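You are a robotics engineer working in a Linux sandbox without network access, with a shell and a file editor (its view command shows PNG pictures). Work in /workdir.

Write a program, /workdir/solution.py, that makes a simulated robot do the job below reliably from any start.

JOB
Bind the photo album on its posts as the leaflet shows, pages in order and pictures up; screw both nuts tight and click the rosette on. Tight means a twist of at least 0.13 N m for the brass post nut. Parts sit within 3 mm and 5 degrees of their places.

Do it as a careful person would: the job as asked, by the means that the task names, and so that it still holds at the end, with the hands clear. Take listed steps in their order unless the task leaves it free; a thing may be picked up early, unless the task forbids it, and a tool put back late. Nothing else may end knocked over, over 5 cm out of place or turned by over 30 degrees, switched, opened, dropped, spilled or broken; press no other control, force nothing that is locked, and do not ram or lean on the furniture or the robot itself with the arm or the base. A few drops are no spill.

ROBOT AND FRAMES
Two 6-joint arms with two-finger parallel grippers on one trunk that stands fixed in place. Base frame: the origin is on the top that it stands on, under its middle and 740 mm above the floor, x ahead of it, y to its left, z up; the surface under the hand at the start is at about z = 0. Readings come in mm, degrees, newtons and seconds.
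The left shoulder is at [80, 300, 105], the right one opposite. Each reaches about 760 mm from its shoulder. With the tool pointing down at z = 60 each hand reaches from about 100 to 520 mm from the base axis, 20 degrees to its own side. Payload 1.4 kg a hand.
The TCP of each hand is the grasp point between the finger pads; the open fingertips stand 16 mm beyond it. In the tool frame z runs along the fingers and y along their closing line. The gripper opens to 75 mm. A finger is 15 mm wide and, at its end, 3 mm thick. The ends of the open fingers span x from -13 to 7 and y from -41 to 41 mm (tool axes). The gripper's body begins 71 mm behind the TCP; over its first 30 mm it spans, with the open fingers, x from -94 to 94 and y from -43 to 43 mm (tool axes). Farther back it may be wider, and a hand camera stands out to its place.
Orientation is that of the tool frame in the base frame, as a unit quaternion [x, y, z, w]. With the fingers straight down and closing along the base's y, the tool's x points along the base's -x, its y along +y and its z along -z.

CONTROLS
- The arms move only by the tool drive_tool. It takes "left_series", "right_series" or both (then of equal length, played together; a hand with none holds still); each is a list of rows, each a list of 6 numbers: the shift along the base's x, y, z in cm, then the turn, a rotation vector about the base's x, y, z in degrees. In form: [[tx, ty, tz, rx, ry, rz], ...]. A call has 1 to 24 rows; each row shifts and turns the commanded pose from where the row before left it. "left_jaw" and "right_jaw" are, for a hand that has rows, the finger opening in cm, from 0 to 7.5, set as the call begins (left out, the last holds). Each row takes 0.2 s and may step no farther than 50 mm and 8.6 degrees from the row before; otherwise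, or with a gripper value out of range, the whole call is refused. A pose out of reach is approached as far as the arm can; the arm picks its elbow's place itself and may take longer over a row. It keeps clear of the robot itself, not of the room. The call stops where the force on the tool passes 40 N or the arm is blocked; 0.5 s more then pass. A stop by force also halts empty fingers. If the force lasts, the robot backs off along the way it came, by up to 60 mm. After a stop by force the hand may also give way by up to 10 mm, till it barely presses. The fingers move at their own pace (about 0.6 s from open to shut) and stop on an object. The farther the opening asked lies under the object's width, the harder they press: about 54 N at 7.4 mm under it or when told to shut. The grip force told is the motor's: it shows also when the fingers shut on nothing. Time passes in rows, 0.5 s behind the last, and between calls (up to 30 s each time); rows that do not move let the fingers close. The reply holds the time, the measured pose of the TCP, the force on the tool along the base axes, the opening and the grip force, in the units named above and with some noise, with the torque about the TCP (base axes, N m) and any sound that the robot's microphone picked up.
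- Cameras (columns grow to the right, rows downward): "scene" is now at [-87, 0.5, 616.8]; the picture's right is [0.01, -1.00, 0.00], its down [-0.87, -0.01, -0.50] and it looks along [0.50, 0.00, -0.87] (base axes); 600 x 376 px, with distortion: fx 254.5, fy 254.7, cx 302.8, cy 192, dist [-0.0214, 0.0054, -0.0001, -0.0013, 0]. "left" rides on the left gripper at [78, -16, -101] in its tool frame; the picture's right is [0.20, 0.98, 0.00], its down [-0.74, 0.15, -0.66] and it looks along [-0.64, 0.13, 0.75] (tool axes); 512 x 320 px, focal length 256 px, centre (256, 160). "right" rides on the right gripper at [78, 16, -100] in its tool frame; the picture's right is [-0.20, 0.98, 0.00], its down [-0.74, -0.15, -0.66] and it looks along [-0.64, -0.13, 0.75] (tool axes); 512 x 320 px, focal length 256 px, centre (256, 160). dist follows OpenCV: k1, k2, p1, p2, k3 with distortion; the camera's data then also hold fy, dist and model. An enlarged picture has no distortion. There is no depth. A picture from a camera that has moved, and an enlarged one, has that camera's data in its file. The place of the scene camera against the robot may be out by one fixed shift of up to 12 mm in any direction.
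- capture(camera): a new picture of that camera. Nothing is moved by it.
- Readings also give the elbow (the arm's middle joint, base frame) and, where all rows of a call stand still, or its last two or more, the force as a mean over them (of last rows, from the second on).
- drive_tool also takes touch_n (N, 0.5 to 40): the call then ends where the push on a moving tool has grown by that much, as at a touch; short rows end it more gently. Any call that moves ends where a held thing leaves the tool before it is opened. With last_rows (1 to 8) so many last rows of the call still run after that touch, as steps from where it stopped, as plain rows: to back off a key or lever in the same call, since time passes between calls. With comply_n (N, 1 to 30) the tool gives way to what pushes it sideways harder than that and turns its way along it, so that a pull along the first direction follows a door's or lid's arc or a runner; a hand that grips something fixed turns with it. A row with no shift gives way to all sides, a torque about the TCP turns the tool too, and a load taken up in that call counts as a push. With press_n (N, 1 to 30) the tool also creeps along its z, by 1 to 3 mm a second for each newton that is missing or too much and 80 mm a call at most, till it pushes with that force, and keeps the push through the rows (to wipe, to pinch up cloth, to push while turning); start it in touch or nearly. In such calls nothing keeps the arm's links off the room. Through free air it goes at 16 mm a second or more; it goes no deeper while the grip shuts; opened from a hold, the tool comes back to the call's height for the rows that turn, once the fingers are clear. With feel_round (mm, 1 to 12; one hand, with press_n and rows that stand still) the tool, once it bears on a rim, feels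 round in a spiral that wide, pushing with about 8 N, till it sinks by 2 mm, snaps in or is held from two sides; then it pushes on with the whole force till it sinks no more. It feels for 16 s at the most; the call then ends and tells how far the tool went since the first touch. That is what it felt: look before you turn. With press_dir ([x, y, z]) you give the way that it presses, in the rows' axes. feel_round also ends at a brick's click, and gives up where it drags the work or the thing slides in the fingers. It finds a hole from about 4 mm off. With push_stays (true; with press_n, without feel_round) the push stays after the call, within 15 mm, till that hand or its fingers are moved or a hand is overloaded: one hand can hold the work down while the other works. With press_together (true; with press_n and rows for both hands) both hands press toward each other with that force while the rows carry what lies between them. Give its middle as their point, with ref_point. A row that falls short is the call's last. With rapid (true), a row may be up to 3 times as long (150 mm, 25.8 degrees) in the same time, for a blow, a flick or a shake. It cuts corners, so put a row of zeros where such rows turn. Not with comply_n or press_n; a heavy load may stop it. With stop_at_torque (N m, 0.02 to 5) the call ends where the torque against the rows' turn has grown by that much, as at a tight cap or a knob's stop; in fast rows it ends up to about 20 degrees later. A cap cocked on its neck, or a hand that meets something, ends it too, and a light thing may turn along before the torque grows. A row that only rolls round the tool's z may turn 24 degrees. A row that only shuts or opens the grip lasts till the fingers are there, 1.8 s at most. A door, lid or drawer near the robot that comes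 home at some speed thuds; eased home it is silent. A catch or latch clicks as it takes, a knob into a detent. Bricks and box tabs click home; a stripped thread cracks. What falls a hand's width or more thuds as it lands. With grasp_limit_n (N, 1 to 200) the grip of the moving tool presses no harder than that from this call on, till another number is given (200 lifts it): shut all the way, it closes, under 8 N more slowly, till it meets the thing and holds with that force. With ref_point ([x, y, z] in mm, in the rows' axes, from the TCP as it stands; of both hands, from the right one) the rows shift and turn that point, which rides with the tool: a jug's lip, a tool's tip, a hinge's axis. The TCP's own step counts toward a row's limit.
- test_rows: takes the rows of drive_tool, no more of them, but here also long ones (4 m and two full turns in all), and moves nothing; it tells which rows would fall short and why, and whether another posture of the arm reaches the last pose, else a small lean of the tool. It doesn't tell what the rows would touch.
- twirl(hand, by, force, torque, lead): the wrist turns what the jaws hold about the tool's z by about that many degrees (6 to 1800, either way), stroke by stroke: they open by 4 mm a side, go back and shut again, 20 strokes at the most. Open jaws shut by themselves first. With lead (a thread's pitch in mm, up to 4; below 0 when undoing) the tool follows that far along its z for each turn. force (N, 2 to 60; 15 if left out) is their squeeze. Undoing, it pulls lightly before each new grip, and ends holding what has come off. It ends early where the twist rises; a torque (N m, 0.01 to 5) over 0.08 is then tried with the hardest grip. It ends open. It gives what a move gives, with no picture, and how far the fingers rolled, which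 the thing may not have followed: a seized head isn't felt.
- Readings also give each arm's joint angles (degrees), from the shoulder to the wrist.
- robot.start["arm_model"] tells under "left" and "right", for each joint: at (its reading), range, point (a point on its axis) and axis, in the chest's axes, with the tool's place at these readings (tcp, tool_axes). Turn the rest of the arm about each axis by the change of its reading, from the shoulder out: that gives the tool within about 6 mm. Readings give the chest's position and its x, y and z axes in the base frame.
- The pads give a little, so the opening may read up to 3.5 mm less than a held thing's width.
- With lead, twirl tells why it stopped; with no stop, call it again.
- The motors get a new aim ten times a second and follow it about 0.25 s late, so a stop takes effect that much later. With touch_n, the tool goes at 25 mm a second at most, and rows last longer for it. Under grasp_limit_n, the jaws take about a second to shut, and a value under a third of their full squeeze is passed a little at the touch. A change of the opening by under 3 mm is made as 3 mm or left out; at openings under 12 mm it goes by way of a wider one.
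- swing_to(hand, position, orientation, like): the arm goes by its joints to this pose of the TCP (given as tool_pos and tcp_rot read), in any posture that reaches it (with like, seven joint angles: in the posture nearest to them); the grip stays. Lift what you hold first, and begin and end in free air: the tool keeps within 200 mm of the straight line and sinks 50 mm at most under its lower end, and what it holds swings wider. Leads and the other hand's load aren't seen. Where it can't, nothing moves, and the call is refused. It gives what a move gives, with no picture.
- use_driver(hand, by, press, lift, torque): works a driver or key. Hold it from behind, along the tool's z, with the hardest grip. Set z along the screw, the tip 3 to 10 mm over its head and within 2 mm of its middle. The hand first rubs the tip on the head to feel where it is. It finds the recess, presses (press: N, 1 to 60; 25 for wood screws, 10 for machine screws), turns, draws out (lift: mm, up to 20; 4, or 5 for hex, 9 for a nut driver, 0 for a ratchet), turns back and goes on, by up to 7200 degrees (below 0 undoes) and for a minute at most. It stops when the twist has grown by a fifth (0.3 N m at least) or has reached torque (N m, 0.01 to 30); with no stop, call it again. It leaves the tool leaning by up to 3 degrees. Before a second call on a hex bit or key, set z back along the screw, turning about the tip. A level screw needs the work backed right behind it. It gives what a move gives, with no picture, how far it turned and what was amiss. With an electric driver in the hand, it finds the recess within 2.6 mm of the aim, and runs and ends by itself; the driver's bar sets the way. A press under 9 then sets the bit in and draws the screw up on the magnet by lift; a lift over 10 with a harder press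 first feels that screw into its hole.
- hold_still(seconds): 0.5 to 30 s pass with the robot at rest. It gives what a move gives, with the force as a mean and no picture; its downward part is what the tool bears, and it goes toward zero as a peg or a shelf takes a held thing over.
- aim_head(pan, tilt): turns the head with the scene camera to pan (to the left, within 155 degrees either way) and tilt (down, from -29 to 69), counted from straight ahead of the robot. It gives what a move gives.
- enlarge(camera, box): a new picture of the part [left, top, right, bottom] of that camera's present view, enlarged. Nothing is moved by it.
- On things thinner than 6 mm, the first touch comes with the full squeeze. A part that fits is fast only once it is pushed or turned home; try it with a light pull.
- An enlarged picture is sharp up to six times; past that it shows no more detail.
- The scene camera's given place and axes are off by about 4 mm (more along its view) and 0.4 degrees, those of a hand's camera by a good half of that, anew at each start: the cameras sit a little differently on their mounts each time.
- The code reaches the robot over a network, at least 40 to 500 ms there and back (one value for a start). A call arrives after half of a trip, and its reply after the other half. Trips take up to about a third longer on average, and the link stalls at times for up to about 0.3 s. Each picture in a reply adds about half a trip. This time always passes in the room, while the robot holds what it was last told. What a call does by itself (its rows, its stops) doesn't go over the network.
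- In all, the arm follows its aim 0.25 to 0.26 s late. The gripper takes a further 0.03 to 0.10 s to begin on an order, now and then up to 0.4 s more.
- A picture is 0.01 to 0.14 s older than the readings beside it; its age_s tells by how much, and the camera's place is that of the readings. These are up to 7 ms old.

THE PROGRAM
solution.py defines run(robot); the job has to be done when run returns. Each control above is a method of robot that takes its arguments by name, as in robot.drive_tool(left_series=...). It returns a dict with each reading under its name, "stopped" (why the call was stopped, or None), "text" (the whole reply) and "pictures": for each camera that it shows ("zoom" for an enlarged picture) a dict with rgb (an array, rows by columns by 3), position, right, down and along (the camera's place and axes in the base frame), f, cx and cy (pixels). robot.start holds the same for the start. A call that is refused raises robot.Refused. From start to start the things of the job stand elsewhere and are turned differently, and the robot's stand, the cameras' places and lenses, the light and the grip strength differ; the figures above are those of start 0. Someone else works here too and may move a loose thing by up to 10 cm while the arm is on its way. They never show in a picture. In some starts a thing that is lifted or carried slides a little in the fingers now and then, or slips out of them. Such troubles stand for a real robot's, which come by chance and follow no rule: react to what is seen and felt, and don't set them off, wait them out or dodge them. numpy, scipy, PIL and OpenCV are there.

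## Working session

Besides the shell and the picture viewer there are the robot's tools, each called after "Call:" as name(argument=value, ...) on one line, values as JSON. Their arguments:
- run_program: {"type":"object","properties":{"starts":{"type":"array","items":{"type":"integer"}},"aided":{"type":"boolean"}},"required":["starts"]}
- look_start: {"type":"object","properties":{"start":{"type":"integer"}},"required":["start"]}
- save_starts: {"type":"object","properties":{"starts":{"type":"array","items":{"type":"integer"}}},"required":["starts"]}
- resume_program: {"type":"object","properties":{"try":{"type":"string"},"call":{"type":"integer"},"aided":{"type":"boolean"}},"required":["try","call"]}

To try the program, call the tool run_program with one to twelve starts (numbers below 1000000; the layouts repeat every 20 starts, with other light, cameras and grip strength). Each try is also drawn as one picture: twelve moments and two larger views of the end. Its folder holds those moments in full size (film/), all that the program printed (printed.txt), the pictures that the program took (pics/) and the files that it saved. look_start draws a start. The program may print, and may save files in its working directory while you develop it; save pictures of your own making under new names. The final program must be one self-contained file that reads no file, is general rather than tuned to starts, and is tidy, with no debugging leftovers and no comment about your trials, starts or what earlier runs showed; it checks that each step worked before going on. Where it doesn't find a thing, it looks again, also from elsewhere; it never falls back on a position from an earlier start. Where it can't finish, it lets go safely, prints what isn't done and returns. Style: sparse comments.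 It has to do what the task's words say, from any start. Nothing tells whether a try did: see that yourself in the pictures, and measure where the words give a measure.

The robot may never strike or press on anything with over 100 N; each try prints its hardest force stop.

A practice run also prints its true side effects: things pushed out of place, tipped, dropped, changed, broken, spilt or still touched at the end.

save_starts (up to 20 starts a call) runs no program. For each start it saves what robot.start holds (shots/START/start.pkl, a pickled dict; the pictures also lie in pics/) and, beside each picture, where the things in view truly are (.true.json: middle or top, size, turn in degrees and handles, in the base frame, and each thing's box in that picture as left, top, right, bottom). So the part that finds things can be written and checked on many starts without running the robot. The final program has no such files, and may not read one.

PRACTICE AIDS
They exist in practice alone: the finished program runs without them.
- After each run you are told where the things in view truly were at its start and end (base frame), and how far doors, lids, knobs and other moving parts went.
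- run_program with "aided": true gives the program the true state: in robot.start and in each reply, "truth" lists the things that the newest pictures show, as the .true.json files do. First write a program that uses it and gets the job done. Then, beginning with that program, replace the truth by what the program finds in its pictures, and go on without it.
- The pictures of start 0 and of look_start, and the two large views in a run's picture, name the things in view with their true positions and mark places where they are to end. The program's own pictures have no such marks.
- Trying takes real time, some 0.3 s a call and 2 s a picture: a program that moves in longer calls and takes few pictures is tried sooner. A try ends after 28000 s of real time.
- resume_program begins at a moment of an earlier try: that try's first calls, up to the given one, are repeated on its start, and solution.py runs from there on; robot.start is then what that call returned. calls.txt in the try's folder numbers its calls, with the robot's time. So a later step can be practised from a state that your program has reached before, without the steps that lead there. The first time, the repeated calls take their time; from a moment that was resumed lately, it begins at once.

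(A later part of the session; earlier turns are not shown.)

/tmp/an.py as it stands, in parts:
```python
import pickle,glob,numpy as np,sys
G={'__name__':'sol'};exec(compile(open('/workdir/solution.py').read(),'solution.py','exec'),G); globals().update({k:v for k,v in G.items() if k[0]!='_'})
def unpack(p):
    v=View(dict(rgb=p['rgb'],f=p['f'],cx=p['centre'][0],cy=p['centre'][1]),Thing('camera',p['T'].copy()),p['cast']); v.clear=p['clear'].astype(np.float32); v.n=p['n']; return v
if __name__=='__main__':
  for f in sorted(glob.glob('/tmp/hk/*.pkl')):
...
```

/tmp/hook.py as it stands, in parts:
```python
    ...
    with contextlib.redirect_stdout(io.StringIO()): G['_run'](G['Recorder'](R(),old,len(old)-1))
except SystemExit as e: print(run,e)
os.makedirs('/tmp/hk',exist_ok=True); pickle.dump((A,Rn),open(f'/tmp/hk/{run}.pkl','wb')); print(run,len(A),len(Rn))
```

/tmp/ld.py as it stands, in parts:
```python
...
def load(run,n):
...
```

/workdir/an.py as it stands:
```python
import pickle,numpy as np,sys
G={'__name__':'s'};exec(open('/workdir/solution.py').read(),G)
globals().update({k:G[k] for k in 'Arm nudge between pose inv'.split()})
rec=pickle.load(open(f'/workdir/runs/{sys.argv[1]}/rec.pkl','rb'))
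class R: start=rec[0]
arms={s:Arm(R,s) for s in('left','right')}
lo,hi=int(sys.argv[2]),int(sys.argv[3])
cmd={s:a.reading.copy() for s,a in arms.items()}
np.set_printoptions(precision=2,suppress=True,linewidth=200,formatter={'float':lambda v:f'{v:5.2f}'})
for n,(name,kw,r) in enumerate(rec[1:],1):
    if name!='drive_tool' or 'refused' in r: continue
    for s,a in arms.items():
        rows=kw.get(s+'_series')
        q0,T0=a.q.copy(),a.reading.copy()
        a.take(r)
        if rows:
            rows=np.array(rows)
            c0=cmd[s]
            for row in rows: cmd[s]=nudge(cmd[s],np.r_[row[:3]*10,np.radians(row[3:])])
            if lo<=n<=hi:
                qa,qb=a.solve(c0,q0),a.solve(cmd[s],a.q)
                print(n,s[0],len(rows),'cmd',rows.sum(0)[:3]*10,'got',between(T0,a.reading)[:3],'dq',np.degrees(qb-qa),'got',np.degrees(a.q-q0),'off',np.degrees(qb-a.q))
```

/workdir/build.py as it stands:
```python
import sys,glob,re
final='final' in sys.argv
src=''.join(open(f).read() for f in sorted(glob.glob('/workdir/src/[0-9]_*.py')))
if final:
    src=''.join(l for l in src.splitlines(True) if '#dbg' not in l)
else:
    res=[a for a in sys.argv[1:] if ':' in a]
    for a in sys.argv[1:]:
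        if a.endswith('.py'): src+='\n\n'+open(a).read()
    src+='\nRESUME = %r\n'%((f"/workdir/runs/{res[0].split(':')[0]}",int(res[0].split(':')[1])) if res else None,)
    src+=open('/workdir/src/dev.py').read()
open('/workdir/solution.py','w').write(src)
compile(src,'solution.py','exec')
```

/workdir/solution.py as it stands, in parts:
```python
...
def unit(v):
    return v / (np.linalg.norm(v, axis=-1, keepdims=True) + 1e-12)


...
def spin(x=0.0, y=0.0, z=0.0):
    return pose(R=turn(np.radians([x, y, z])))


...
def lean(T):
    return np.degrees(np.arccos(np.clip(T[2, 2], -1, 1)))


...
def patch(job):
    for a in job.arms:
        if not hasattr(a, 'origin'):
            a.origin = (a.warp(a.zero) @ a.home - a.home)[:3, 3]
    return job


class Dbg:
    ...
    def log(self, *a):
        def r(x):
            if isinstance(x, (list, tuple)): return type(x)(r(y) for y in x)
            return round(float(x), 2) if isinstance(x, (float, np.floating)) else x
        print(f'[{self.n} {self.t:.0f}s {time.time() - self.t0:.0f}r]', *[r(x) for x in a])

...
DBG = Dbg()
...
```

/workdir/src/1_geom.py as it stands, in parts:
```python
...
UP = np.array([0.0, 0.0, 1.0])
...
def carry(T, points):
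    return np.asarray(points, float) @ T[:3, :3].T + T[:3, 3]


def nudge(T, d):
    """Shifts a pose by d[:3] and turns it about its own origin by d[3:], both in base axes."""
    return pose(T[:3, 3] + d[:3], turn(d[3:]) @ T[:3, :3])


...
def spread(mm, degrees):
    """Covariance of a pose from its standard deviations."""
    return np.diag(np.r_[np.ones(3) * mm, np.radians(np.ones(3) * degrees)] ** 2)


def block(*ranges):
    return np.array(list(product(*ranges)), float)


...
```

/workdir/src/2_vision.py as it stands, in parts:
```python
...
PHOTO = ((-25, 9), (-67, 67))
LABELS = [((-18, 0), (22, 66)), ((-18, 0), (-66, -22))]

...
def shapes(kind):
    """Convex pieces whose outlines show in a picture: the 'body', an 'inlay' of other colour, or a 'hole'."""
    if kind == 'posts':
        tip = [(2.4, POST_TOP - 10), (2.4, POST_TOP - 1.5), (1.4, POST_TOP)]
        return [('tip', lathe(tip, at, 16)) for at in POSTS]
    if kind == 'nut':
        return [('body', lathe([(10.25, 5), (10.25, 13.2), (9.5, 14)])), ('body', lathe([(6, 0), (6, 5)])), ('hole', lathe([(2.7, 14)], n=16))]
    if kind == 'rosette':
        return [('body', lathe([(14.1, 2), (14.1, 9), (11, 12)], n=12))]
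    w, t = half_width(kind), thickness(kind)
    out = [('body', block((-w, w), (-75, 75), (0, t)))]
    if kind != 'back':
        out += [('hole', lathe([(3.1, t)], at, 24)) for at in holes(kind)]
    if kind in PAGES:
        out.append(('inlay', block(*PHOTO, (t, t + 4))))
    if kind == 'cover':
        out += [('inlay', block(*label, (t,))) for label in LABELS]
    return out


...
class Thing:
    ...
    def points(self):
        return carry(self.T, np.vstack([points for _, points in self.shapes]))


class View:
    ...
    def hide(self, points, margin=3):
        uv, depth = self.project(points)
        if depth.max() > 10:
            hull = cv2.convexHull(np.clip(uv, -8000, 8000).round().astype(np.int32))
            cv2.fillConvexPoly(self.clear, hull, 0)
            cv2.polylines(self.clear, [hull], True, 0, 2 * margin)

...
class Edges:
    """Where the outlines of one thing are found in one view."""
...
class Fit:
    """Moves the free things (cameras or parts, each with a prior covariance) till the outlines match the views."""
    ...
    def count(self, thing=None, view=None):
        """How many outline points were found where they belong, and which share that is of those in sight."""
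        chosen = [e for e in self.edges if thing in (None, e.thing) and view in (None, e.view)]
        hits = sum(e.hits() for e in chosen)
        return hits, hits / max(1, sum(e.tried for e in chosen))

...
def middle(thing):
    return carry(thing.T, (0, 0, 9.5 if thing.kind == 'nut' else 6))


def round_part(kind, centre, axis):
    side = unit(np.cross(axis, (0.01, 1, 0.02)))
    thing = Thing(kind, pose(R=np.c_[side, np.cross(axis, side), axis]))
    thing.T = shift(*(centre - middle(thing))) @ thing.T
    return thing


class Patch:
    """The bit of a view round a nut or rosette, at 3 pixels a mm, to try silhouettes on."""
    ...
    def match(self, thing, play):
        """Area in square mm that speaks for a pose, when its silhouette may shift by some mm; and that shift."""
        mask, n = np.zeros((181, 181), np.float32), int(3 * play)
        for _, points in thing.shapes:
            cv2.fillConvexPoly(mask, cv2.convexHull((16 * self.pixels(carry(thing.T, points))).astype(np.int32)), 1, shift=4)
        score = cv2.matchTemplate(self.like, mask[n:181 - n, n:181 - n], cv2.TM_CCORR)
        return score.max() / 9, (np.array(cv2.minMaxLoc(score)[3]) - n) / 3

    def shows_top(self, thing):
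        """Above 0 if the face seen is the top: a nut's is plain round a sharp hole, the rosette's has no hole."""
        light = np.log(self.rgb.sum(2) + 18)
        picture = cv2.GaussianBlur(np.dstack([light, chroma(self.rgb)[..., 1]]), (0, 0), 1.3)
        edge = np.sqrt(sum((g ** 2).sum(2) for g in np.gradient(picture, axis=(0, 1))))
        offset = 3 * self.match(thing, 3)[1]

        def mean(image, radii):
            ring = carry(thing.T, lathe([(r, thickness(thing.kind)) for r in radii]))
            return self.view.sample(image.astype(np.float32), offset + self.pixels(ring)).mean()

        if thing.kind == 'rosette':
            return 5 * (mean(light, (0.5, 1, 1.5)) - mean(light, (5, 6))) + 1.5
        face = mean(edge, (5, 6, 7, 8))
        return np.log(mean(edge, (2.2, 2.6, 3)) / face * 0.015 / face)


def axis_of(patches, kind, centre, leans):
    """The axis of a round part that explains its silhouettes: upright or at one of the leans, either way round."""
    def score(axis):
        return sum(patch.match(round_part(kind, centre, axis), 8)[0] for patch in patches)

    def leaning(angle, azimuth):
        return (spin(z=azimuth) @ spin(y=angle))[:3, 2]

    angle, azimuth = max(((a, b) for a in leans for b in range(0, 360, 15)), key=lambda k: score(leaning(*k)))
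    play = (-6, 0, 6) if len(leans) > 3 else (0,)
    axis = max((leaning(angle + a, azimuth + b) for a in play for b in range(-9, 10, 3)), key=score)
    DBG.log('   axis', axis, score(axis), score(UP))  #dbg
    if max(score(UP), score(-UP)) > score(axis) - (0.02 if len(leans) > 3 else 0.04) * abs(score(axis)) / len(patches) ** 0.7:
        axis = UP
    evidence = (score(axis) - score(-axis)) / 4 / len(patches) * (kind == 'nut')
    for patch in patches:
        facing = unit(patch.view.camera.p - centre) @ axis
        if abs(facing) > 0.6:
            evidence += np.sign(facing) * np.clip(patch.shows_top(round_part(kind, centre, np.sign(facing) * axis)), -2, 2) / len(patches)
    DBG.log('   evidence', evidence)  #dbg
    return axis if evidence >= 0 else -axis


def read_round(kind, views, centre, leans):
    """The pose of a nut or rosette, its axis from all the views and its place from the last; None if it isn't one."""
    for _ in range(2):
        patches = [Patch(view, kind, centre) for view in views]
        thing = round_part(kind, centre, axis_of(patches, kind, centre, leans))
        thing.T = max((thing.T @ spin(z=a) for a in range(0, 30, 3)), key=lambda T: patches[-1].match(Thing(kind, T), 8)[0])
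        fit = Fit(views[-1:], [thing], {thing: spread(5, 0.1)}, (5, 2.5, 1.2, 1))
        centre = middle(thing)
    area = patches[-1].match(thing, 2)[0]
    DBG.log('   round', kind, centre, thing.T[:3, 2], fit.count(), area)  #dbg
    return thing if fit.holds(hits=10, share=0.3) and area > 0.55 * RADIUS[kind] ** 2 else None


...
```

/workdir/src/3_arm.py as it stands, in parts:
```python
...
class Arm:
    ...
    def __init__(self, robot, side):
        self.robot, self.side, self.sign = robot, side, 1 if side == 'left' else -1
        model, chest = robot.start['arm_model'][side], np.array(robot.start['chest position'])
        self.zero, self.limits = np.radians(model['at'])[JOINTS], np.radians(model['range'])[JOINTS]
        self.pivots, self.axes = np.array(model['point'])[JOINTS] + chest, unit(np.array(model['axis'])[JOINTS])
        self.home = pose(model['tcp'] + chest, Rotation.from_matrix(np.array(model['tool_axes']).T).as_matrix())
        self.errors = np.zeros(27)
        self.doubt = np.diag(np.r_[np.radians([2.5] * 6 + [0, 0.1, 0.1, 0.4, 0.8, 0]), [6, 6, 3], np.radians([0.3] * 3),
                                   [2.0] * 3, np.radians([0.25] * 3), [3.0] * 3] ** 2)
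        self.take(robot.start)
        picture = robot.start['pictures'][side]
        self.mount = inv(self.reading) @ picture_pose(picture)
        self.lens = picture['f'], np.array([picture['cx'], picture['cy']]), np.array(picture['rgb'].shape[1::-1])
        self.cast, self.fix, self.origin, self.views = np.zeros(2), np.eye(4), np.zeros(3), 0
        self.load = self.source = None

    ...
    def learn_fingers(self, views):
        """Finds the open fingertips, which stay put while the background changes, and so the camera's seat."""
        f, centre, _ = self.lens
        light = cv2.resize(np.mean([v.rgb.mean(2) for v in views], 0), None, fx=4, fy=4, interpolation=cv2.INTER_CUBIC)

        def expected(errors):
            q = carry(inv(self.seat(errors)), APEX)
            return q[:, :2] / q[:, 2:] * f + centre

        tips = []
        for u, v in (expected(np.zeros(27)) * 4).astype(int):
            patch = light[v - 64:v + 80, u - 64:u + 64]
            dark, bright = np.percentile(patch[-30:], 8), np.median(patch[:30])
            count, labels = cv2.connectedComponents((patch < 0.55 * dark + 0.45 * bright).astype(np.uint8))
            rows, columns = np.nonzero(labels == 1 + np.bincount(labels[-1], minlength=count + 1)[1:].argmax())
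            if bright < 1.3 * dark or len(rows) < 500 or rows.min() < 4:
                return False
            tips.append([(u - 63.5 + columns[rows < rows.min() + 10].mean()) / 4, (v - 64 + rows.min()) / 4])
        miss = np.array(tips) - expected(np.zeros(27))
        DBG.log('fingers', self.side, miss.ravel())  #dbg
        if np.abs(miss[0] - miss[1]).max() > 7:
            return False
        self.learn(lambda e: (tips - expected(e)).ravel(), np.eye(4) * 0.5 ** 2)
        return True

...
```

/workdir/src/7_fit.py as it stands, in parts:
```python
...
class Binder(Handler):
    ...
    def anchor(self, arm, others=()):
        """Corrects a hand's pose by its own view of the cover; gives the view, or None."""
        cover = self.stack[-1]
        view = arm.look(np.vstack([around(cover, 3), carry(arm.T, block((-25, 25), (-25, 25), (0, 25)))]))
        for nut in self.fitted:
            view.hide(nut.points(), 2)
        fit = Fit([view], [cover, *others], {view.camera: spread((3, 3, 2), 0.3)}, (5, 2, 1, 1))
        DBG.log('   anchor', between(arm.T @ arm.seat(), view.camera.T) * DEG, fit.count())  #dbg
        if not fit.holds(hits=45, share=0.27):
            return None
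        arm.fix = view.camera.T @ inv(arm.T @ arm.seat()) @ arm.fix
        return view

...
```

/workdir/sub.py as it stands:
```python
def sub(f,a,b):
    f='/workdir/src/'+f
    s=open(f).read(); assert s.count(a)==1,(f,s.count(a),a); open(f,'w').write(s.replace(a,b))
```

View /tmp/m.png

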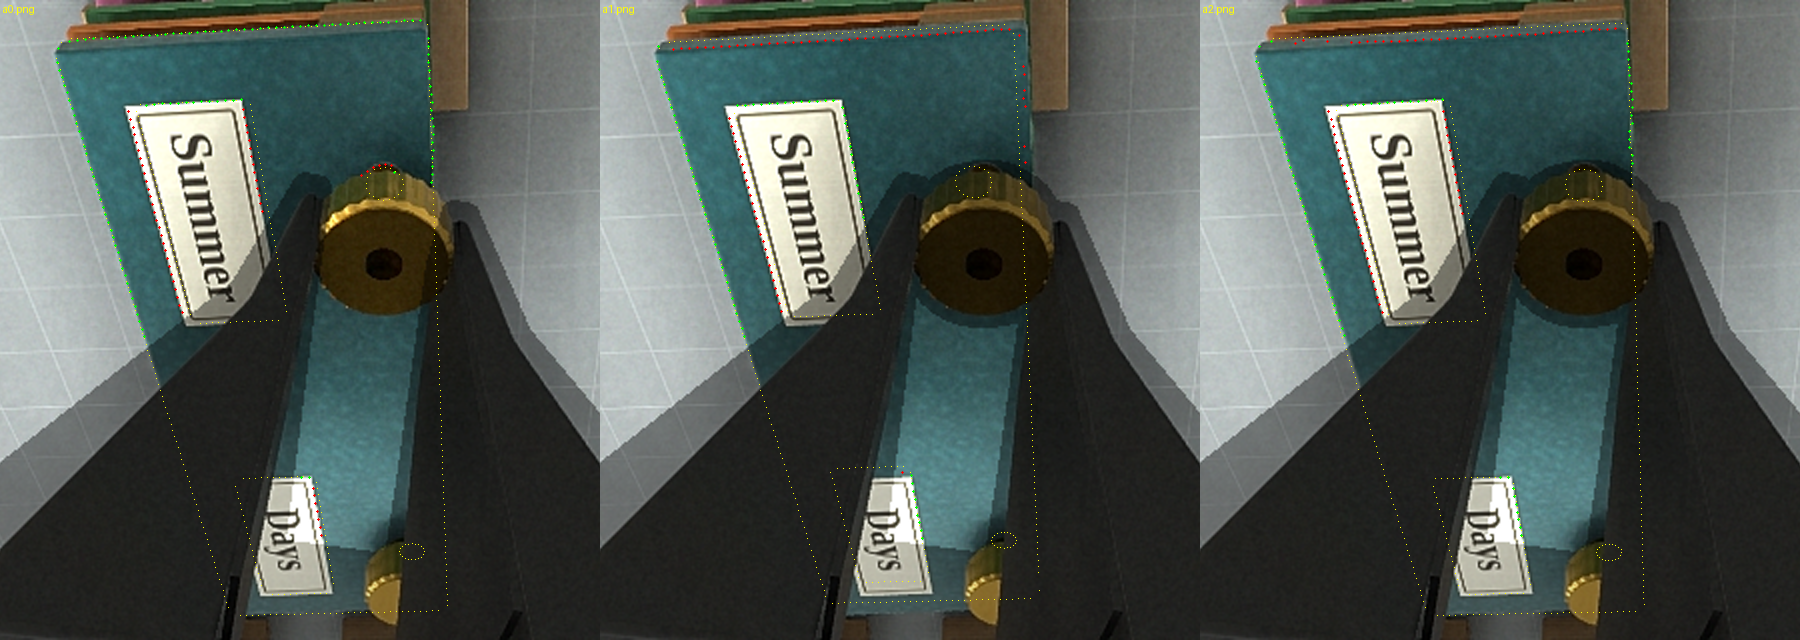

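```bash
cd /tmp; cat > /tmp/an3.py <<'EOF'
from an import *
from scipy.optimize import least_squares
data=[]
for f in sorted(glob.glob('/tmp/hk/*.pkl')):
    A,_=pickle.load(open(f,'rb'))
    for a in A[::2]:
        v=unpack(a['view']); things=[Thing(k,T) for k,T in a['things']]; cover=things[0]
        if a['held']: v.hide(Thing(*a['held']).points(),3)
        for t in things[1:]: v.hide(t.points(),3)
        fit=Fit([v],[cover],{v.camera:spread((3,3,2),0.3)},(5,2,1,1))
        if fit.count()[1]<0.5: continue
        e=Edges(v,cover,2)
        data.append((v,cover,e,f[8:-4]))
print(len(data))
# unknowns: label x0,x1,yin,yout,z ; body half width, half length; per view 6
def classify(L):
    lab=(np.abs(L[:,2]-5)<.01)&(L[:,0]>-18.1)&(L[:,0]<.1)&(np.abs(L[:,1])<66.1)
    k=np.full(len(L),-1)
    k[lab&(np.abs(L[:,0]+18)<.01)]=0;k[lab&(np.abs(L[:,0])<.01)]=1;k[lab&(np.abs(np.abs(L[:,1])-22)<.01)]=2;k[lab&(np.abs(np.abs(L[:,1])-66)<.01)]=3
    return lab,k
def res(g,d,item):
    v,cover,e,_=item; L=e.local.copy(); lab,k=classify(L)
    L[k==0,0]+=g[0];L[k==1,0]+=g[1];L[k==2,1]+=g[2]*np.sign(L[k==2,1]);L[k==3,1]+=g[3]*np.sign(L[k==3,1]);L[lab,2]+=g[4]
    T=nudge(v.camera.T,d); q=(carry(cover.T,L)-T[:3,3])@T[:3,:3]; uv=q[:,:2]/q[:,2:]*v.f+v.centre-.5
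    return np.r_[((uv-e.uv)*e.normal).sum(1)*np.sqrt(e.weight),d[:3]/3,d[3:]/np.radians(0.4)]
from scipy.sparse import lil_matrix
n=[len(res(np.zeros(5),np.zeros(6),it)) for it in data]
S=lil_matrix((sum(n),5+6*len(data)),dtype=int);o=0
for i,m in enumerate(n): S[o:o+m,:5]=1;S[o:o+m,5+6*i:11+6*i]=1;o+=m
F=lambda x:np.concatenate([res(x[:5],x[5+6*i:11+6*i],it) for i,it in enumerate(data)])
r=least_squares(F,np.zeros(S.shape[1]),jac_sparsity=S,loss='cauchy',f_scale=1.0,x_scale='jac',max_nfev=25)
print(r.x[:5].round(2),np.median(np.abs(F(np.zeros(S.shape[1])))),np.median(np.abs(r.fun)))
EOF
timeout 500 python3 an3.py; cat /tmp/h94.txt
```

```text
164
[-1.37 -0.96  0.03  0.94  0.36] 0.4225334094195207 0.27337998687165677
```

```bash
cd /workdir; cat > /tmp/e4.py <<'EOF'
from sub import sub
sub('2_vision.py', "LABELS = [((-18, 0), (22, 66)), ((-18, 0), (-66, -22))]", "LABELS = [((-19.3, -1), (22, 67)), ((-19.3, -1), (-67, -22))]")
sub('2_vision.py', "block(*label, (t,))", "block(*label, (t + 0.3,))")
sub('3_arm.py', "        self.errors = np.zeros(27)\n", "        self.errors = np.r_[np.zeros(18), -HAND_SEAT, np.zeros(3), HAND_SEAT]\n")
sub('3_arm.py', "[2.0] * 3, np.radians([0.25] * 3), [3.0] * 3] ** 2)", "[2.8, 2.2, 2.8], np.radians([0.25] * 3), [1.5] * 3] ** 2)")
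sub('3_arm.py', "APEX = ", "HAND_SEAT = np.array([4.2, 0, -1.2])\nAPEX = ")
sub('3_arm.py', "(expected(np.zeros(27)) * 4)", "(expected(self.errors) * 4)")
sub('3_arm.py', "miss = np.array(tips) - expected(np.zeros(27))", "miss = np.array(tips) - expected(self.errors)")
sub('3_arm.py', "if np.abs(miss[0] - miss[1]).max() > 7:", "if (np.abs(miss[0] - miss[1]) > (12, 4)).any():")
EOF
PYTHONPATH=/workdir python3 /tmp/e4.py; python3 build.py; python3 /tmp/an.py;  cat /tmp/h94.txt
```

```text
052_start80 66 min share 0.68 sd range [2.2  1.98 2.01]
     (807, [(159, 0.82, 0.1), (157, 0.96, -1.2), (157, 0.96, -1.2)])
     (832, [(198, 0.87, -0.3), (201, 0.93, -1.5), (200, 0.93, -1.9)])
     (1015, [(148, 0.77, 3.5), (145, 0.9, 2.0), (143, 0.88, 2.2)])
     (1018, [(152, 0.76, 5.0), (148, 0.88, 3.7), (148, 0.88, 3.7)])
     (1030, [(141, 0.82, 4.9), (133, 0.93, 3.6), (133, 0.93, 3.6)])
     (1042, [(91, 0.59, 3.9), (95, 0.77, 1.9), (83, 0.66, 2.6)])
     (1045, [(115, 0.73, 5.2), (91, 0.74, 2.4), (93, 0.76, 2.4)])
052_start81 33 min share 0.64 sd range [0.99 0.95 0.95]
052_start82 39 min share 0.65 sd range [0.95 0.94 0.94]
052_start84 26 min share 0.65 sd range [0.9  0.89 0.89]
052_start85 24 min share 0.63 sd range [1.04 0.99 1.  ]
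052_start87 26 min share 0.66 sd range [0.99 0.97 0.96]
052_start89 29 min share 0.66 sd range [1.08 1.04 1.05]
052_start90 50 min share 0.51 sd range [1.21 1.18 1.11]
     (762, [(169, 0.54, 2.2), (169, 0.54, 2.2), (118, 0.38, -0.1)])
052_start97 26 min share 0.65 sd range [1.03 1.03 1.03]
052_start98 63 min share 0.62 sd range [0.69 0.71 0.68]
```

```bash
cd /workdir; cat > /tmp/e5.py <<'EOF'
from sub import sub
sub('7_fit.py', '''        fit = Fit([view], [cover, *others], {view.camera: spread((3, 3, 2), 0.3)}, (5, 2, 1, 1))
''', '''        clear = view.clear.copy()
        if arm.load:
            view.hide(Thing(arm.load.kind, arm.T @ self.hold).points(), 4)
        fit = Fit([view], [cover, *others], {view.camera: spread((3, 3, 2), 0.3)}, (5, 2, 1, 1))
        view.clear = clear
''')
EOF
PYTHONPATH=/workdir python3 /tmp/e5.py; python3 build.py; sleep 200; cat /tmp/h94.txt; ls /tmp/hk; ls -d runs/*start{14,34,54,94}; pgrep -f hook.py
```

```text
052_start80.pkl
052_start81.pkl
052_start82.pkl
052_start84.pkl
052_start85.pkl
052_start87.pkl
052_start89.pkl
052_start90.pkl
052_start97.pkl
052_start98.pkl
runs/006_start14
runs/007_start14
runs/014_start14
runs/017_start14
runs/033_start34
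runs/038_start34
runs/039_start34
runs/041_start54
runs/052_start94
11445
11447
```

```bash
cd /workdir; pkill -f hook.py; sed -i 's/^except SystemExit as e: print(run,e)/except (SystemExit,TimeoutError) as e: print(run,e)/; s/^try:$/import signal\ndef _to(*a): raise SystemExit("time")\nsignal.signal(signal.SIGALRM,_to); signal.alarm(420)\ntry:/' /tmp/hook.py; (ls -d runs/052_start94 runs/041_* runs/042_* runs/039_start34 runs/033_start34 | sort -r | xargs -n1 basename | xargs -P2 -n1 python3 /tmp/hook.py > /tmp/hall.txt 2>&1 &); sleep 570; cat /tmp/hall.txt | tail -20
```

```text
042_start76 44 15
042_start75 28 6
042_start73 27 6
042_start72 36 14
042_start71 39 9
042_start70 0 13
042_start68 26 6
042_start63 26 8
042_start60 27 14
052_start94 time
052_start94 0 66
041_start57 30 9
041_start52 25 7
041_start49 24 6
041_start54 41 19
041_start47 30 6
041_start46 24 6
041_start45 31 8
041_start42 27 6
041_start40 55 13
```

```bash
cd /workdir; grep -vE '^  |^Traceback|^<run|^$|SAVED|confirm|TROUBLE|cam |locate' runs/052_start89/log.txt | grep -B7 "^Trouble with the second" | cut -c1-230 | head -40; echo; grep -vE '^  |^Traceback|^<run|^$|SAVED|confirm|TROUBLE|cam |locate' runs/052_start90/log.txt | grep -B6 -A3 "^Trouble with the first" | cut -c1-200
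```

```text
[714 835s 1348r]    evidence 1.94
[714 835s 1348r]    axis [-0.64  0.37  0.67] 544.7 552.08
[714 835s 1348r]    evidence 2.02
[714 835s 1348r]    round nut [234.8  207.39  18.79] [-0. -0.  1.] (71, 0.72) 182.47
[717 839s 1350r] at grip [-0.38 -0.35  0.23 -0.03 -0.04 -0.02] [-0.5  0.7  0.7]
[718 841s 1353r] gripped nut 19.6 [-0.1  2.5  0.5]
[719 843s 1354r]    reply left stopped in row 4 (left hand): the held thing left the tool; the commanded pose is now the measured one {'stopped in row 4 (left hand)': 'the held thing left the tool; the commanded pose is now the me
Trouble with the second nut: the nut part slipped out of the fingers.
--
[762 895s 1395r]    evidence 5.49
[762 895s 1396r]    axis [0.72 0.19 0.67] 536.46 453.2
[762 895s 1396r]    evidence 5.4
[762 895s 1396r]    round nut [248.75 212.65  19.56] [0.72 0.19 0.67] (36, 0.54) 128.46
[764 898s 1397r] at grip [ 0.13  0.34 -0.56  0.05 -0.1   0.03] [ 0.7 -0.1  2.1]
[765 900s 1398r] gripped nut 19.8 [ 0.3 -0.7 -0.3]
[767 903s 1402r]    reply left stopped in row 4 (left hand): the held thing left the tool; the commanded pose is now the measured one {'stopped in row 4 (left hand)': 'the held thing left the tool; the commanded pose is now the me
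Trouble with the second nut: the nut part slipped out of the fingers.
--
[805 946s 1434r] plan nut [224.84 204.41  21.44] [0.53 0.53 0.67] left (225.0, -12, 0) 0 34 7 (array([213.51, 149.81,  28.6 ]), 90.0)
[806 950s 1436r]    reply left None {'left hand out of reach, approached as far as the arm can': "row 11 (row 11: the arm would meet the robot's body; short by 2.0 mm and 7.0 degrees)"}
[806 950s 1436r] short left 49.42 98.37 [-1.3 -1.1 -0.7]
[807 951s 1436r]    reply left None {'left hand out of reach, approached as far as the arm can': "row 1 (row 1: the arm would meet the robot's body; short by 1.0 mm and 3.0 degrees)"}
[807 951s 1436r] short left 49.42 98.37 [-0.8 -1.4 -0.8]
[808 952s 1437r]    reply left None {'left hand out of reach, approached as far as the arm can': "row 1 (row 1: the arm would meet the robot's body; short by 1.0 mm and 3.0 degrees)"}
[808 952s 1437r] short left 49.42 98.37 [-0.7 -0.8 -0.5]
Trouble with the second nut: the left arm does not get where it should.

[838 1057s 1732r] regrip [ 2.17 -0.3   0.68 -0.44 -0.32  0.47] 19.2 [-2.3 -0.8  0.2]
[839 1062s 1755r] wind 0.28 stopped in row 8 (left hand): the torque grew by the amount  39.96 [ 3.36 -3.44  0.53] 19.2 [-1.2 -0.2 -0.9] -0.03
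[842 1064s 1759r]    anchor [ 0.2   0.43 -0.01 -0.06 -0.04  0.09] (168, 0.52)
[843 1065s 1763r] regrip [ 1.7  -1.08  0.58 -0.29 -0.78 -0.11] 20.0 [ 1.7 -0.3  1.3]
[844 1069s 1782r] wind 0.28 stopped in row 10 (left hand): the torque grew by the amount 34.05 [ 3.69 -3.29  1.06] 19.2 [-0.7  1.   1.6] 0.03
[847 1072s 1785r] depth [ 1.21 -0.51 -8.78] (91, 0.72) [21, 91, 91, 91] []
Trouble with the first nut: a nut is tight but not down on the cover.
[860 1094s 1797r] posts [350.99 282.77   9.  ] -0.47 [(16, 0.55), (15, 0.43)] top [-0.55 -0.2  41.17 -0.39 -0.3  -0.42] [(243, 0.66), (261, 0.69)]
[861 1094s 1797r] depth [ -0.64   0.28 -10.25] (92, 0.73) [14, 92, 92, 92] []
[863 1097s 1799r]    anchor [-1.08  0.42  2.66 -0.2   0.35  0.25] (201, 0.61)
```

```bash
cd /workdir; cat /tmp/hall.txt | wc -l; pgrep -f hook.py | wc -l; ls /tmp/hk | wc -l; grep -n "LABELS\|HAND_SEAT" src/*.py | cut -c1-160; grep -E "depth|posts" runs/052_start90/log.txt | sed -n '/^\[7[0-9][0-9]/,$p' | cut -c1-150 | head -24
```

```text
22
0
31
src/2_vision.py:10:LABELS = [((-19.3, -1), (22, 67)), ((-19.3, -1), (-67, -22))]
src/2_vision.py:41:        out += [('inlay', block(*label, (t + 0.3,))) for label in LABELS]
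src/2_vision.py:282:    for xs, ys in [PHOTO] if kind in PAGES else LABELS if kind == 'cover' else []:
src/3_arm.py:4:HAND_SEAT = np.array([4.2, 0, -1.2])
src/3_arm.py:54:        self.errors = np.r_[np.zeros(18), -HAND_SEAT, np.zeros(3), HAND_SEAT]
[716 872s 1239r] posts [350.29 282.35   9.  ] -0.18 [(28, 0.97), (35, 1.0)] top [-0.55 -0.79 40.59 -0.34 -0.68  0.06] [(255, 0.7), (284, 0.75)]
[778 939s 1439r] depth [ 0.55 -0.22 -5.15] (84, 0.67) [84, 84, 84, 30] []
[796 975s 1524r] depth [ 0.69 -0.31 -6.29] (89, 0.71) [89, 89, 89, 30] []
[812 1008s 1599r] depth [ 1.45 -0.61 -7.41] (91, 0.72) [16, 91, 91, 91] []
[847 1072s 1785r] depth [ 1.21 -0.51 -8.78] (91, 0.72) [21, 91, 91, 91] []
[860 1094s 1797r] posts [350.99 282.77   9.  ] -0.47 [(16, 0.55), (15, 0.43)] top [-0.55 -0.2  41.17 -0.39 -0.3  -0.42] [(243, 0.66), (261, 0.69)]
[861 1094s 1797r] depth [ -0.64   0.28 -10.25] (92, 0.73) [14, 92, 92, 92] []
[882 1118s 1839r] depth [ -0.86   0.4  -10.41] (92, 0.73) [21, 21, 92, 92] []
[930 1181s 1895r] posts [351.16 282.86   9.  ] -0.49 [(14, 1.0), (16, 1.0)] top [-0.7  -0.31 41.07 -0.43 -0.28 -0.48] [(244, 0.73), (261, 0.77)]
[977 1237s 2006r] depth [ 0.82 -0.27 -6.27] (73, 0.7) [72, 73, 72, 31] []
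[991 1268s 2085r] depth [ 1.97 -0.65 -7.22] (68, 0.69) [65, 68, 68, 33] []
[1009 1304s 2168r] depth [ 2.39 -0.79 -8.41] (75, 0.72) [18, 75, 75, 75] []
[1042 1363s 2301r] depth [ 2.81 -0.91 -9.55] (74, 0.71) [15, 18, 74, 74] []
[1087 1428s 2353r] posts [351.16 282.86   9.  ] -0.49 [(0, 0.0), (0, 0.0)] top [-0.47  0.06 40.63 -0.46 -0.25 -0.61] [(219, 0.73), (237, 0.78)]
[1142 1471s 2418r] depth [ 0.22 -0.07 -5.53] (55, 0.71) [55, 55, 55, 55] []
```

```bash
cd /tmp; cat > /tmp/ds.py <<'EOF'
from an import *
items=[]
for f in sorted(glob.glob('/tmp/hk/*.pkl')):
    run=f[8:-4]; _,Rn=pickle.load(open(f,'rb'))
    for r in Rn:
        if r['kind']=='nut' and abs(r['T'][2,2])>0.99:
            items.append((run,r))
print(len(items))
out=[];tiles=[]
for run,r in items:
    v=unpack(r['view']); t=Thing('nut',r['T']); c=middle(t)
    p=Patch(v,'nut',c)
    ev=p.shows_top(round_part('nut',c,UP))
    out.append((run,r['view']['n'],int(r['scene']),round(float(ev),2),int(r['T'][2,2]),c.round()))
    tiles.append(p.rgb[45:136,45:136])
pickle.dump((items,out,tiles),open('/tmp/ds.pkl','wb'))
order=np.argsort([o[3] for o in out])
ims=[]
for i in order[:120]:
    im=np.clip(tiles[i][...,::-1]*1.3,0,255).astype('u1').copy()
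    cv2.putText(im,f'{i} {out[i][3]}',(1,10),0,0.36,(255,255,255),1); cv2.putText(im,out[i][0][-2:],(1,88),0,0.36,(255,255,255),1); ims.append(im)
cv2.imwrite('/tmp/m.png',np.vstack([np.hstack(ims[k:k+20]) for k in range(0,120,20)]))
print(np.percentile([o[3] for o in out],[0,10,25,50,75,90]))
EOF
python3 ds.py
```

```text
248
[-1.69 -0.71  1.4   2.54  3.04  3.87]
```

View /tmp/m.png

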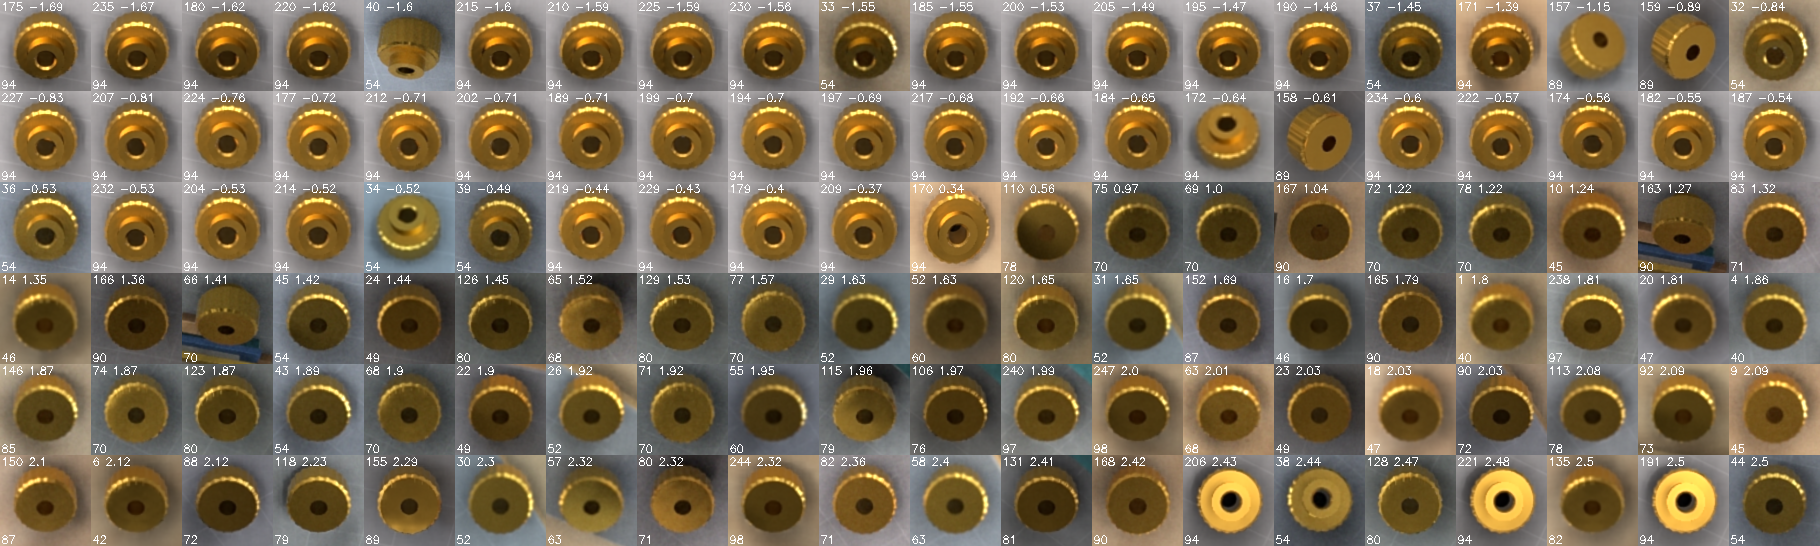

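```bash
cd /workdir; grep -E " plan |   axis|evidence| round |^Trouble|gripped nut|set down" runs/052_start89/log.txt | sed -n '/^Trouble with the second/,$p' | awk '/axis/{a=$0;next} /evidence/{e=$NF;next} /round nut/{sub(/.*axis/,"",a); print $0, "| best lean",a,"ev",e; next} {print}' | sed 's/np.int64//g' | cut -c1-190 | head -32
```

```text
Trouble with the second nut: the nut part slipped out of the fingers.
[726 852s 1360r]    round nut [236.63 201.59  16.04] [-0. -0. -1.] (36, 0.61) 177.15 | best lean  [-0.71  0.23  0.67] 179.25 176.24 ev -1.31
[727 852s 1364r] plan nut [237.96 202.37  13.5 ] [-0. -0. -1.] right ((75), -48, 0) 0 36 7 True
[728 852s 1364r] plan nut [237.96 202.37  13.5 ] [-0. -0. -1.] right ((60), -48, 0) 0 36 7 True
[729 852s 1365r] plan nut [237.96 202.37  13.5 ] [-0. -0. -1.] right ((45), -48, 0) 0 36 7 True
[730 852s 1365r] plan nut [237.96 202.37  13.5 ] [-0. -0. -1.] right ((30), -48, 0) 0 36 7 True
[731 852s 1365r] plan nut [237.96 202.37  13.5 ] [-0. -0. -1.] left ((15), -48, 0) 0 36 7 True
[734 852s 1367r] plan nut [237.96 202.37  13.5 ] [-0. -0. -1.] left ((210), 30, 0) 0 -50 7 (array([213.51, 209.54,  26.11]), 270.0)
[737 864s 1371r]    round nut [235.14 199.82  19.45] [ 0.  0. -1.] (41, 0.57) 167.59 | best lean  [-0.73  0.15  0.67] 342.42 341.17 ev -0.93
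[739 866s 1373r]    round nut [235.25 199.47  21.3 ] [ 0. -0. -1.] (38, 0.56) 163.36 | best lean  [-0.71  0.23  0.67] 499.34 499.34 ev -0.85
[743 872s 1377r] gripped nut 0.0 [-0.8  0.9 -1.1]
[750 882s 1385r]    round nut [252.81 215.15  14.21] [0.54 0.14 0.83] (38, 0.51) 157.84 | best lean  [0.54 0.14 0.83] 157.4 136.31 ev 4.54
[752 882s 1387r] plan nut [249.51 213.19  20.21] [0.54 0.14 0.83] left (15.0, -30, 0) 0 -50 7 (array([213.51,  54.02,  26.22]), 270.0)
[755 889s 1390r]    round nut [249.03 212.95  19.51] [0.73 0.15 0.67] (36, 0.48) 127.07 | best lean  [0.73 0.15 0.67] 269.86 240.06 ev 3.96
[758 890s 1392r] plan nut [249.03 212.95  19.51] [0.73 0.15 0.67] left (12.01, -22, 0) 1.6 -52 7 (array([204.53,  49.81,  27.43]), 330.0)
[760 893s 1394r]    round nut [247.85 212.61  19.14] [0.72 0.19 0.67] (41, 0.39) 138.58 | best lean  [0.72 0.19 0.67] 406.08 350.95 ev 4.67
[762 895s 1396r]    round nut [248.75 212.65  19.56] [0.72 0.19 0.67] (36, 0.54) 128.46 | best lean  [0.72 0.19 0.67] 536.46 453.2 ev 5.4
[765 900s 1398r] gripped nut 19.8 [ 0.3 -0.7 -0.3]
Trouble with the second nut: the nut part slipped out of the fingers.
[774 910s 1406r]    round nut [230.4  207.26  16.68] [-0.95 -0.31  0.  ] (57, 0.75) 168.46 | best lean  [-0.95 -0.31  0.  ] 168.49 153.98 ev 3.22
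[777 910s 1408r] plan nut [229.08 206.46  19.25] [-0.95 -0.31  0.  ] left (18.0, -48, 0) 0 34 7 (array([213.51, 149.83,  29.99]), 90.0)
[780 916s 1411r]    round nut [224.34 204.31  21.53] [ 0.26  0.97 -0.  ] (53, 0.55) 159.05 | best lean  [-0.26 -0.97  0.  ] 161.62 149.66 ev -0.84
[783 918s 1414r] plan nut [224.34 204.31  21.53] [ 0.26  0.97 -0.  ] left (75.0, 30, 0) 0 -50 7 (array([213.51,  54.94,  24.97]), 270.0)
[785 923s 1417r]    round nut [226.6  205.41  22.4 ] [-0.97 -0.26 -0.  ] (58, 0.59) 123.8 | best lean  [-0.97 -0.26  0.  ] 295.19 236.32 ev 5.02
[788 923s 1419r] plan nut [226.6  205.41  22.4 ] [-0.97 -0.26 -0.  ] left (15.01, -48, 0) 0 34 7 (array([213.51, 149.83,  29.99]), 90.0)
[791 931s 1422r]    round nut [237.94 209.58  23.94] [ 0.78  0.63 -0.  ] (13, 0.15) 69.9 | best lean  [0.78 0.63 0.  ] 178.92 144.56 ev 1.27
[796 939s 1427r]    round nut [230.37 207.24  16.74] [-0.95 -0.31  0.  ] (58, 0.76) 168.72 | best lean  [-0.95 -0.31  0.  ] 168.76 154.23 ev 3.25
[799 939s 1429r] plan nut [229.08 206.45  19.25] [-0.95 -0.31  0.  ] left (18.0, -48, 0) 0 34 7 (array([213.51, 149.83,  29.99]), 90.0)
[802 944s 1432r]    round nut [224.84 204.41  21.44] [0.53 0.53 0.67] (47, 0.52) 157.04 | best lean  [0.53 0.53 0.67] 156.01 146.48 ev 1.36
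[805 946s 1434r] plan nut [224.84 204.41  21.44] [0.53 0.53 0.67] left (225.0, -12, 0) 0 34 7 (array([213.51, 149.81,  28.6 ]), 90.0)
Trouble with the second nut: the left arm does not get where it should.
[814 958s 1441r] plan nut [224.84 204.41  21.44] [0.53 0.53 0.67] left (225.0, -12, 0) 0 34 7 (array([213.51, 149.81,  28.6 ]), 90.0)
```

```bash
cd /workdir; cp solution.py /tmp/sol_old.py; cat > /tmp/e6.py <<'EOF'
from sub import sub
s=open('/workdir/src/2_vision.py').read()
a=s.index('def axis_of('); b=s.index('def read_round(')
s=s[:a]+'''def axis_of(patches, kind, centre, leans):
    """The axis of a round part that explains its silhouettes and end faces: plumb, or at one of the leans."""
    def outline(axis):
        return np.mean([patch.match(round_part(kind, centre, axis), 8)[0] for patch in patches])

    def face(patch, axis):
        facing = unit(patch.view.camera.p - centre) @ axis
        if abs(facing) < 0.6:
            return 0
        top = np.clip(patch.shows_top(round_part(kind, centre, np.sign(facing) * axis)), -1.5, 2)
        return np.sign(facing) * top * (0.1 if kind == 'nut' and top > 0 and abs(facing) > 0.97 else 1)

    def merit(axis):
        plumb = (0.01 if len(leans) > 3 else 0.02) * (1 + (axis[2] > 0 or kind == 'rosette')) * (abs(axis[2]) == 1)
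        return outline(axis) * (1 + plumb / len(patches) ** 0.7) + 3 * np.mean([face(patch, axis) for patch in patches])

    def leaning(angle, azimuth):
        return (spin(z=azimuth) @ spin(y=angle))[:3, 2]

    angle, azimuth = max(((a, b) for a in leans for b in range(0, 360, 15)), key=lambda k: outline(leaning(*k)))
    play = (-6, 0, 6) if len(leans) > 3 else (0,)
    axis = max((leaning(angle + a, azimuth + b) for a in play for b in range(-9, 10, 3)), key=outline)
    axes = [UP, -UP, axis] + [-axis] * (len(leans) > 3 or angle == 90)
    DBG.log('   axis', axis, np.array([merit(a) for a in axes]))  #dbg
    return max(axes, key=merit)


'''+s[b:]
open('/workdir/src/2_vision.py','w').write(s)
sub('2_vision.py', "/ face * 0.015 / face)", "/ face * 0.01 / face)")
EOF
PYTHONPATH=/workdir python3 /tmp/e6.py; python3 build.py; cat > /tmp/cmp.py <<'EOF'
from an import *
import io,contextlib
O={'__name__':'sol'};exec(compile(open('/tmp/sol_old.py').read(),'old','exec'),O)
from multiprocessing import Pool
def work(f):
    cv2.setNumThreads(1)
    run=f[8:-4]; _,Rn=pickle.load(open(f,'rb')); out=[]
    if run.endswith('94'): Rn=Rn[:16]
    for i,r in enumerate(Rn):
        c=middle(Thing(r['kind'],r['T'])); l=lean(r['T'])
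        leans=((48,90) if r['kind']=='nut' else (90,))
        if min(abs(l-a) for a in (0,180,90,132)+leans)>1.5: leans=range(20,170,14)
        prev=[q for q in Rn[:i] if q['kind']==r['kind'] and np.linalg.norm(middle(Thing(q['kind'],q['T']))-c)<16][::-1][:r['nviews']-1][::-1]
        for chain in ([r],prev+[r])[:1+bool(prev)]:
            views=[unpack(q['view']) for q in chain]
            with contextlib.redirect_stdout(io.StringIO()):
                new=axis_of([Patch(v,r['kind'],c) for v in views],r['kind'],c,leans)
                old=O['axis_of']([O['Patch'](v,r['kind'],c) for v in views],r['kind'],c,leans)
            out.append((run,r['view']['n'],r['kind'],len(chain),len(leans)>3,r['T'][:3,2],old,new,Patch(views[-1],r['kind'],c).rgb[35:146,35:146]))
    return out
if __name__=='__main__':
    res=sum(Pool(2).map(work,sorted(glob.glob('/tmp/hk/*.pkl')),1),[]); pickle.dump(res,open('/tmp/cmp.pkl','wb'))
    ch=[r for r in res if r[6]@r[7]<0.95]; print(len(res),len(ch)); ims=[]
    for i,r in enumerate(ch):
        print(i,r[0][-2:],r[1],r[2][:3],'views',r[3],'any'*r[4],'run',r[5].round(1),'old',r[6].round(1),'new',r[7].round(1))
        im=np.clip(r[8][...,::-1]*1.3,0,255).astype('u1').copy(); cv2.putText(im,str(i),(1,12),0,0.45,(255,255,255),1); ims.append(im)
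    ims+=[ims[0]*0]*(-len(ims)%14); cv2.imwrite('/tmp/m.png',np.vstack([np.hstack(ims[k:k+14]) for k in range(0,len(ims),14)]))
EOF
cd /tmp; OMP_NUM_THREADS=1 timeout 570 python3 cmp.py
```

```text
495 16
0 54 822 nut views 2  run [-0.  0.  1.] old [0. 0. 1.] new [-0. -0. -1.]
1 54 825 nut views 3  run [0. 0. 1.] old [0. 0. 1.] new [-0. -0. -1.]
2 54 837 nut views 4  run [ 0. -0.  1.] old [0. 0. 1.] new [-0. -0. -1.]
3 76 586 nut views 4 any run [0.3 0.1 0.9] old [0.3 0.1 0.9] new [0. 0. 1.]
4 76 594 nut views 4 any run [ 0.5  0.3 -0.8] old [ 0.5  0.3 -0.8] new [0. 0. 1.]
5 89 780 nut views 1  run [ 0.3  1.  -0. ] old [-0.3 -1.   0. ] new [ 0.3  1.  -0. ]
6 90 895 nut views 1  run [ 0.  -0.7 -0.7] old [ 0.  -0.7 -0.7] new [-0.   0.7  0.7]
7 90 906 nut views 2  run [ 0.1 -0.7 -0.7] old [ 0.1 -0.7 -0.7] new [-0.1  0.7  0.7]
8 94 731 nut views 2  run [0. 0. 1.] old [0. 0. 1.] new [-0. -0. -1.]
9 94 754 nut views 4  run [0. 0. 1.] old [0. 0. 1.] new [-0. -0. -1.]
10 94 773 nut views 4  run [-0.  0.  1.] old [0. 0. 1.] new [-0. -0. -1.]
11 94 777 nut views 4  run [ 0. -0.  1.] old [0. 0. 1.] new [-0. -0. -1.]
12 94 794 nut views 4  run [-0.  0.  1.] old [0. 0. 1.] new [-0. -0. -1.]
13 94 812 nut views 4  run [0. 0. 1.] old [0. 0. 1.] new [-0. -0. -1.]
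14 94 816 nut views 4  run [0. 0. 1.] old [0. 0. 1.] new [-0. -0. -1.]
15 97 617 nut views 1  run [-1. -0. -0.] old [ 0.5  0.6 -0.7] new [-0.5 -0.6  0.7]
```

View /tmp/m.png

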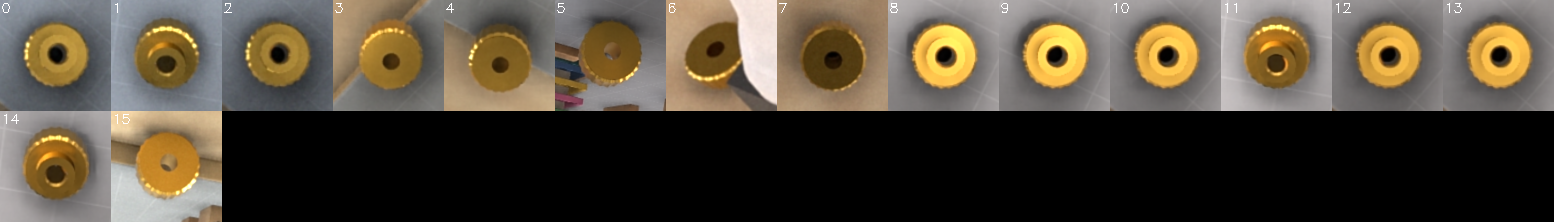

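```bash
cd /tmp; cat > /tmp/c2.py <<'EOF'
from an import *
_,Rn=pickle.load(open('/tmp/hk/052_start89.pkl','rb'))
for r in Rn:
    if r['view']['n'] in (726,737,739):
        v=unpack(r['view']); c=middle(Thing('nut',r['T'])); p=Patch(v,'nut',c)
        axis_of([p],'nut',c,(48,90))
        for a in (unit(np.array([-0.71,0.23,0.67])),UP):
            t=round_part('nut',c,a); print('  ',a,round(unit(v.camera.p-c)@a,2),round(p.match(t,8)[0],1),p.match(t,8)[1],round(p.shows_top(t),2))
        best=max(((p.shows_top(round_part('nut',c,(spin(z=b)@spin(y=48))[:3,2])),b,p.match(round_part('nut',c,(spin(z=b)@spin(y=48))[:3,2]),8)[0]) for b in range(0,360,6))); print('   best face',np.round(best,1))
EOF
python3 c2.py
```

```text
[0 0s 0r]    axis [-0.71  0.23  0.67] [178.77 184.82 174.68]
   [-0.71  0.23  0.67] 0.83 179.1 [-0.33  0.33] -1.88
   [0. 0. 1.] 0.86 176.2 [0. 0.] -1.56
   best face [  2.2 282.  176.7]
[0 0s 1r]    axis [-0.08  0.74  0.67] [167.24 170.52 163.19]
   [-0.71  0.23  0.67] 0.68 162.5 [-0.33  0.67] -2.52
   [0. 0. 1.] 0.99 163.7 [0. 0.] -1.01
   best face [  1.9 276.  162.4]
[0 0s 1r]    axis [-0.04  0.74  0.67] [164.52 168.48 160.09]
   [-0.71  0.23  0.67] 0.67 160.5 [-0.67  0.67] -2.46
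   [0. 0. 1.] 0.99 161.9 [-0.33  0.33] -1.29
   best face [  1.3 282.  161.3]
```

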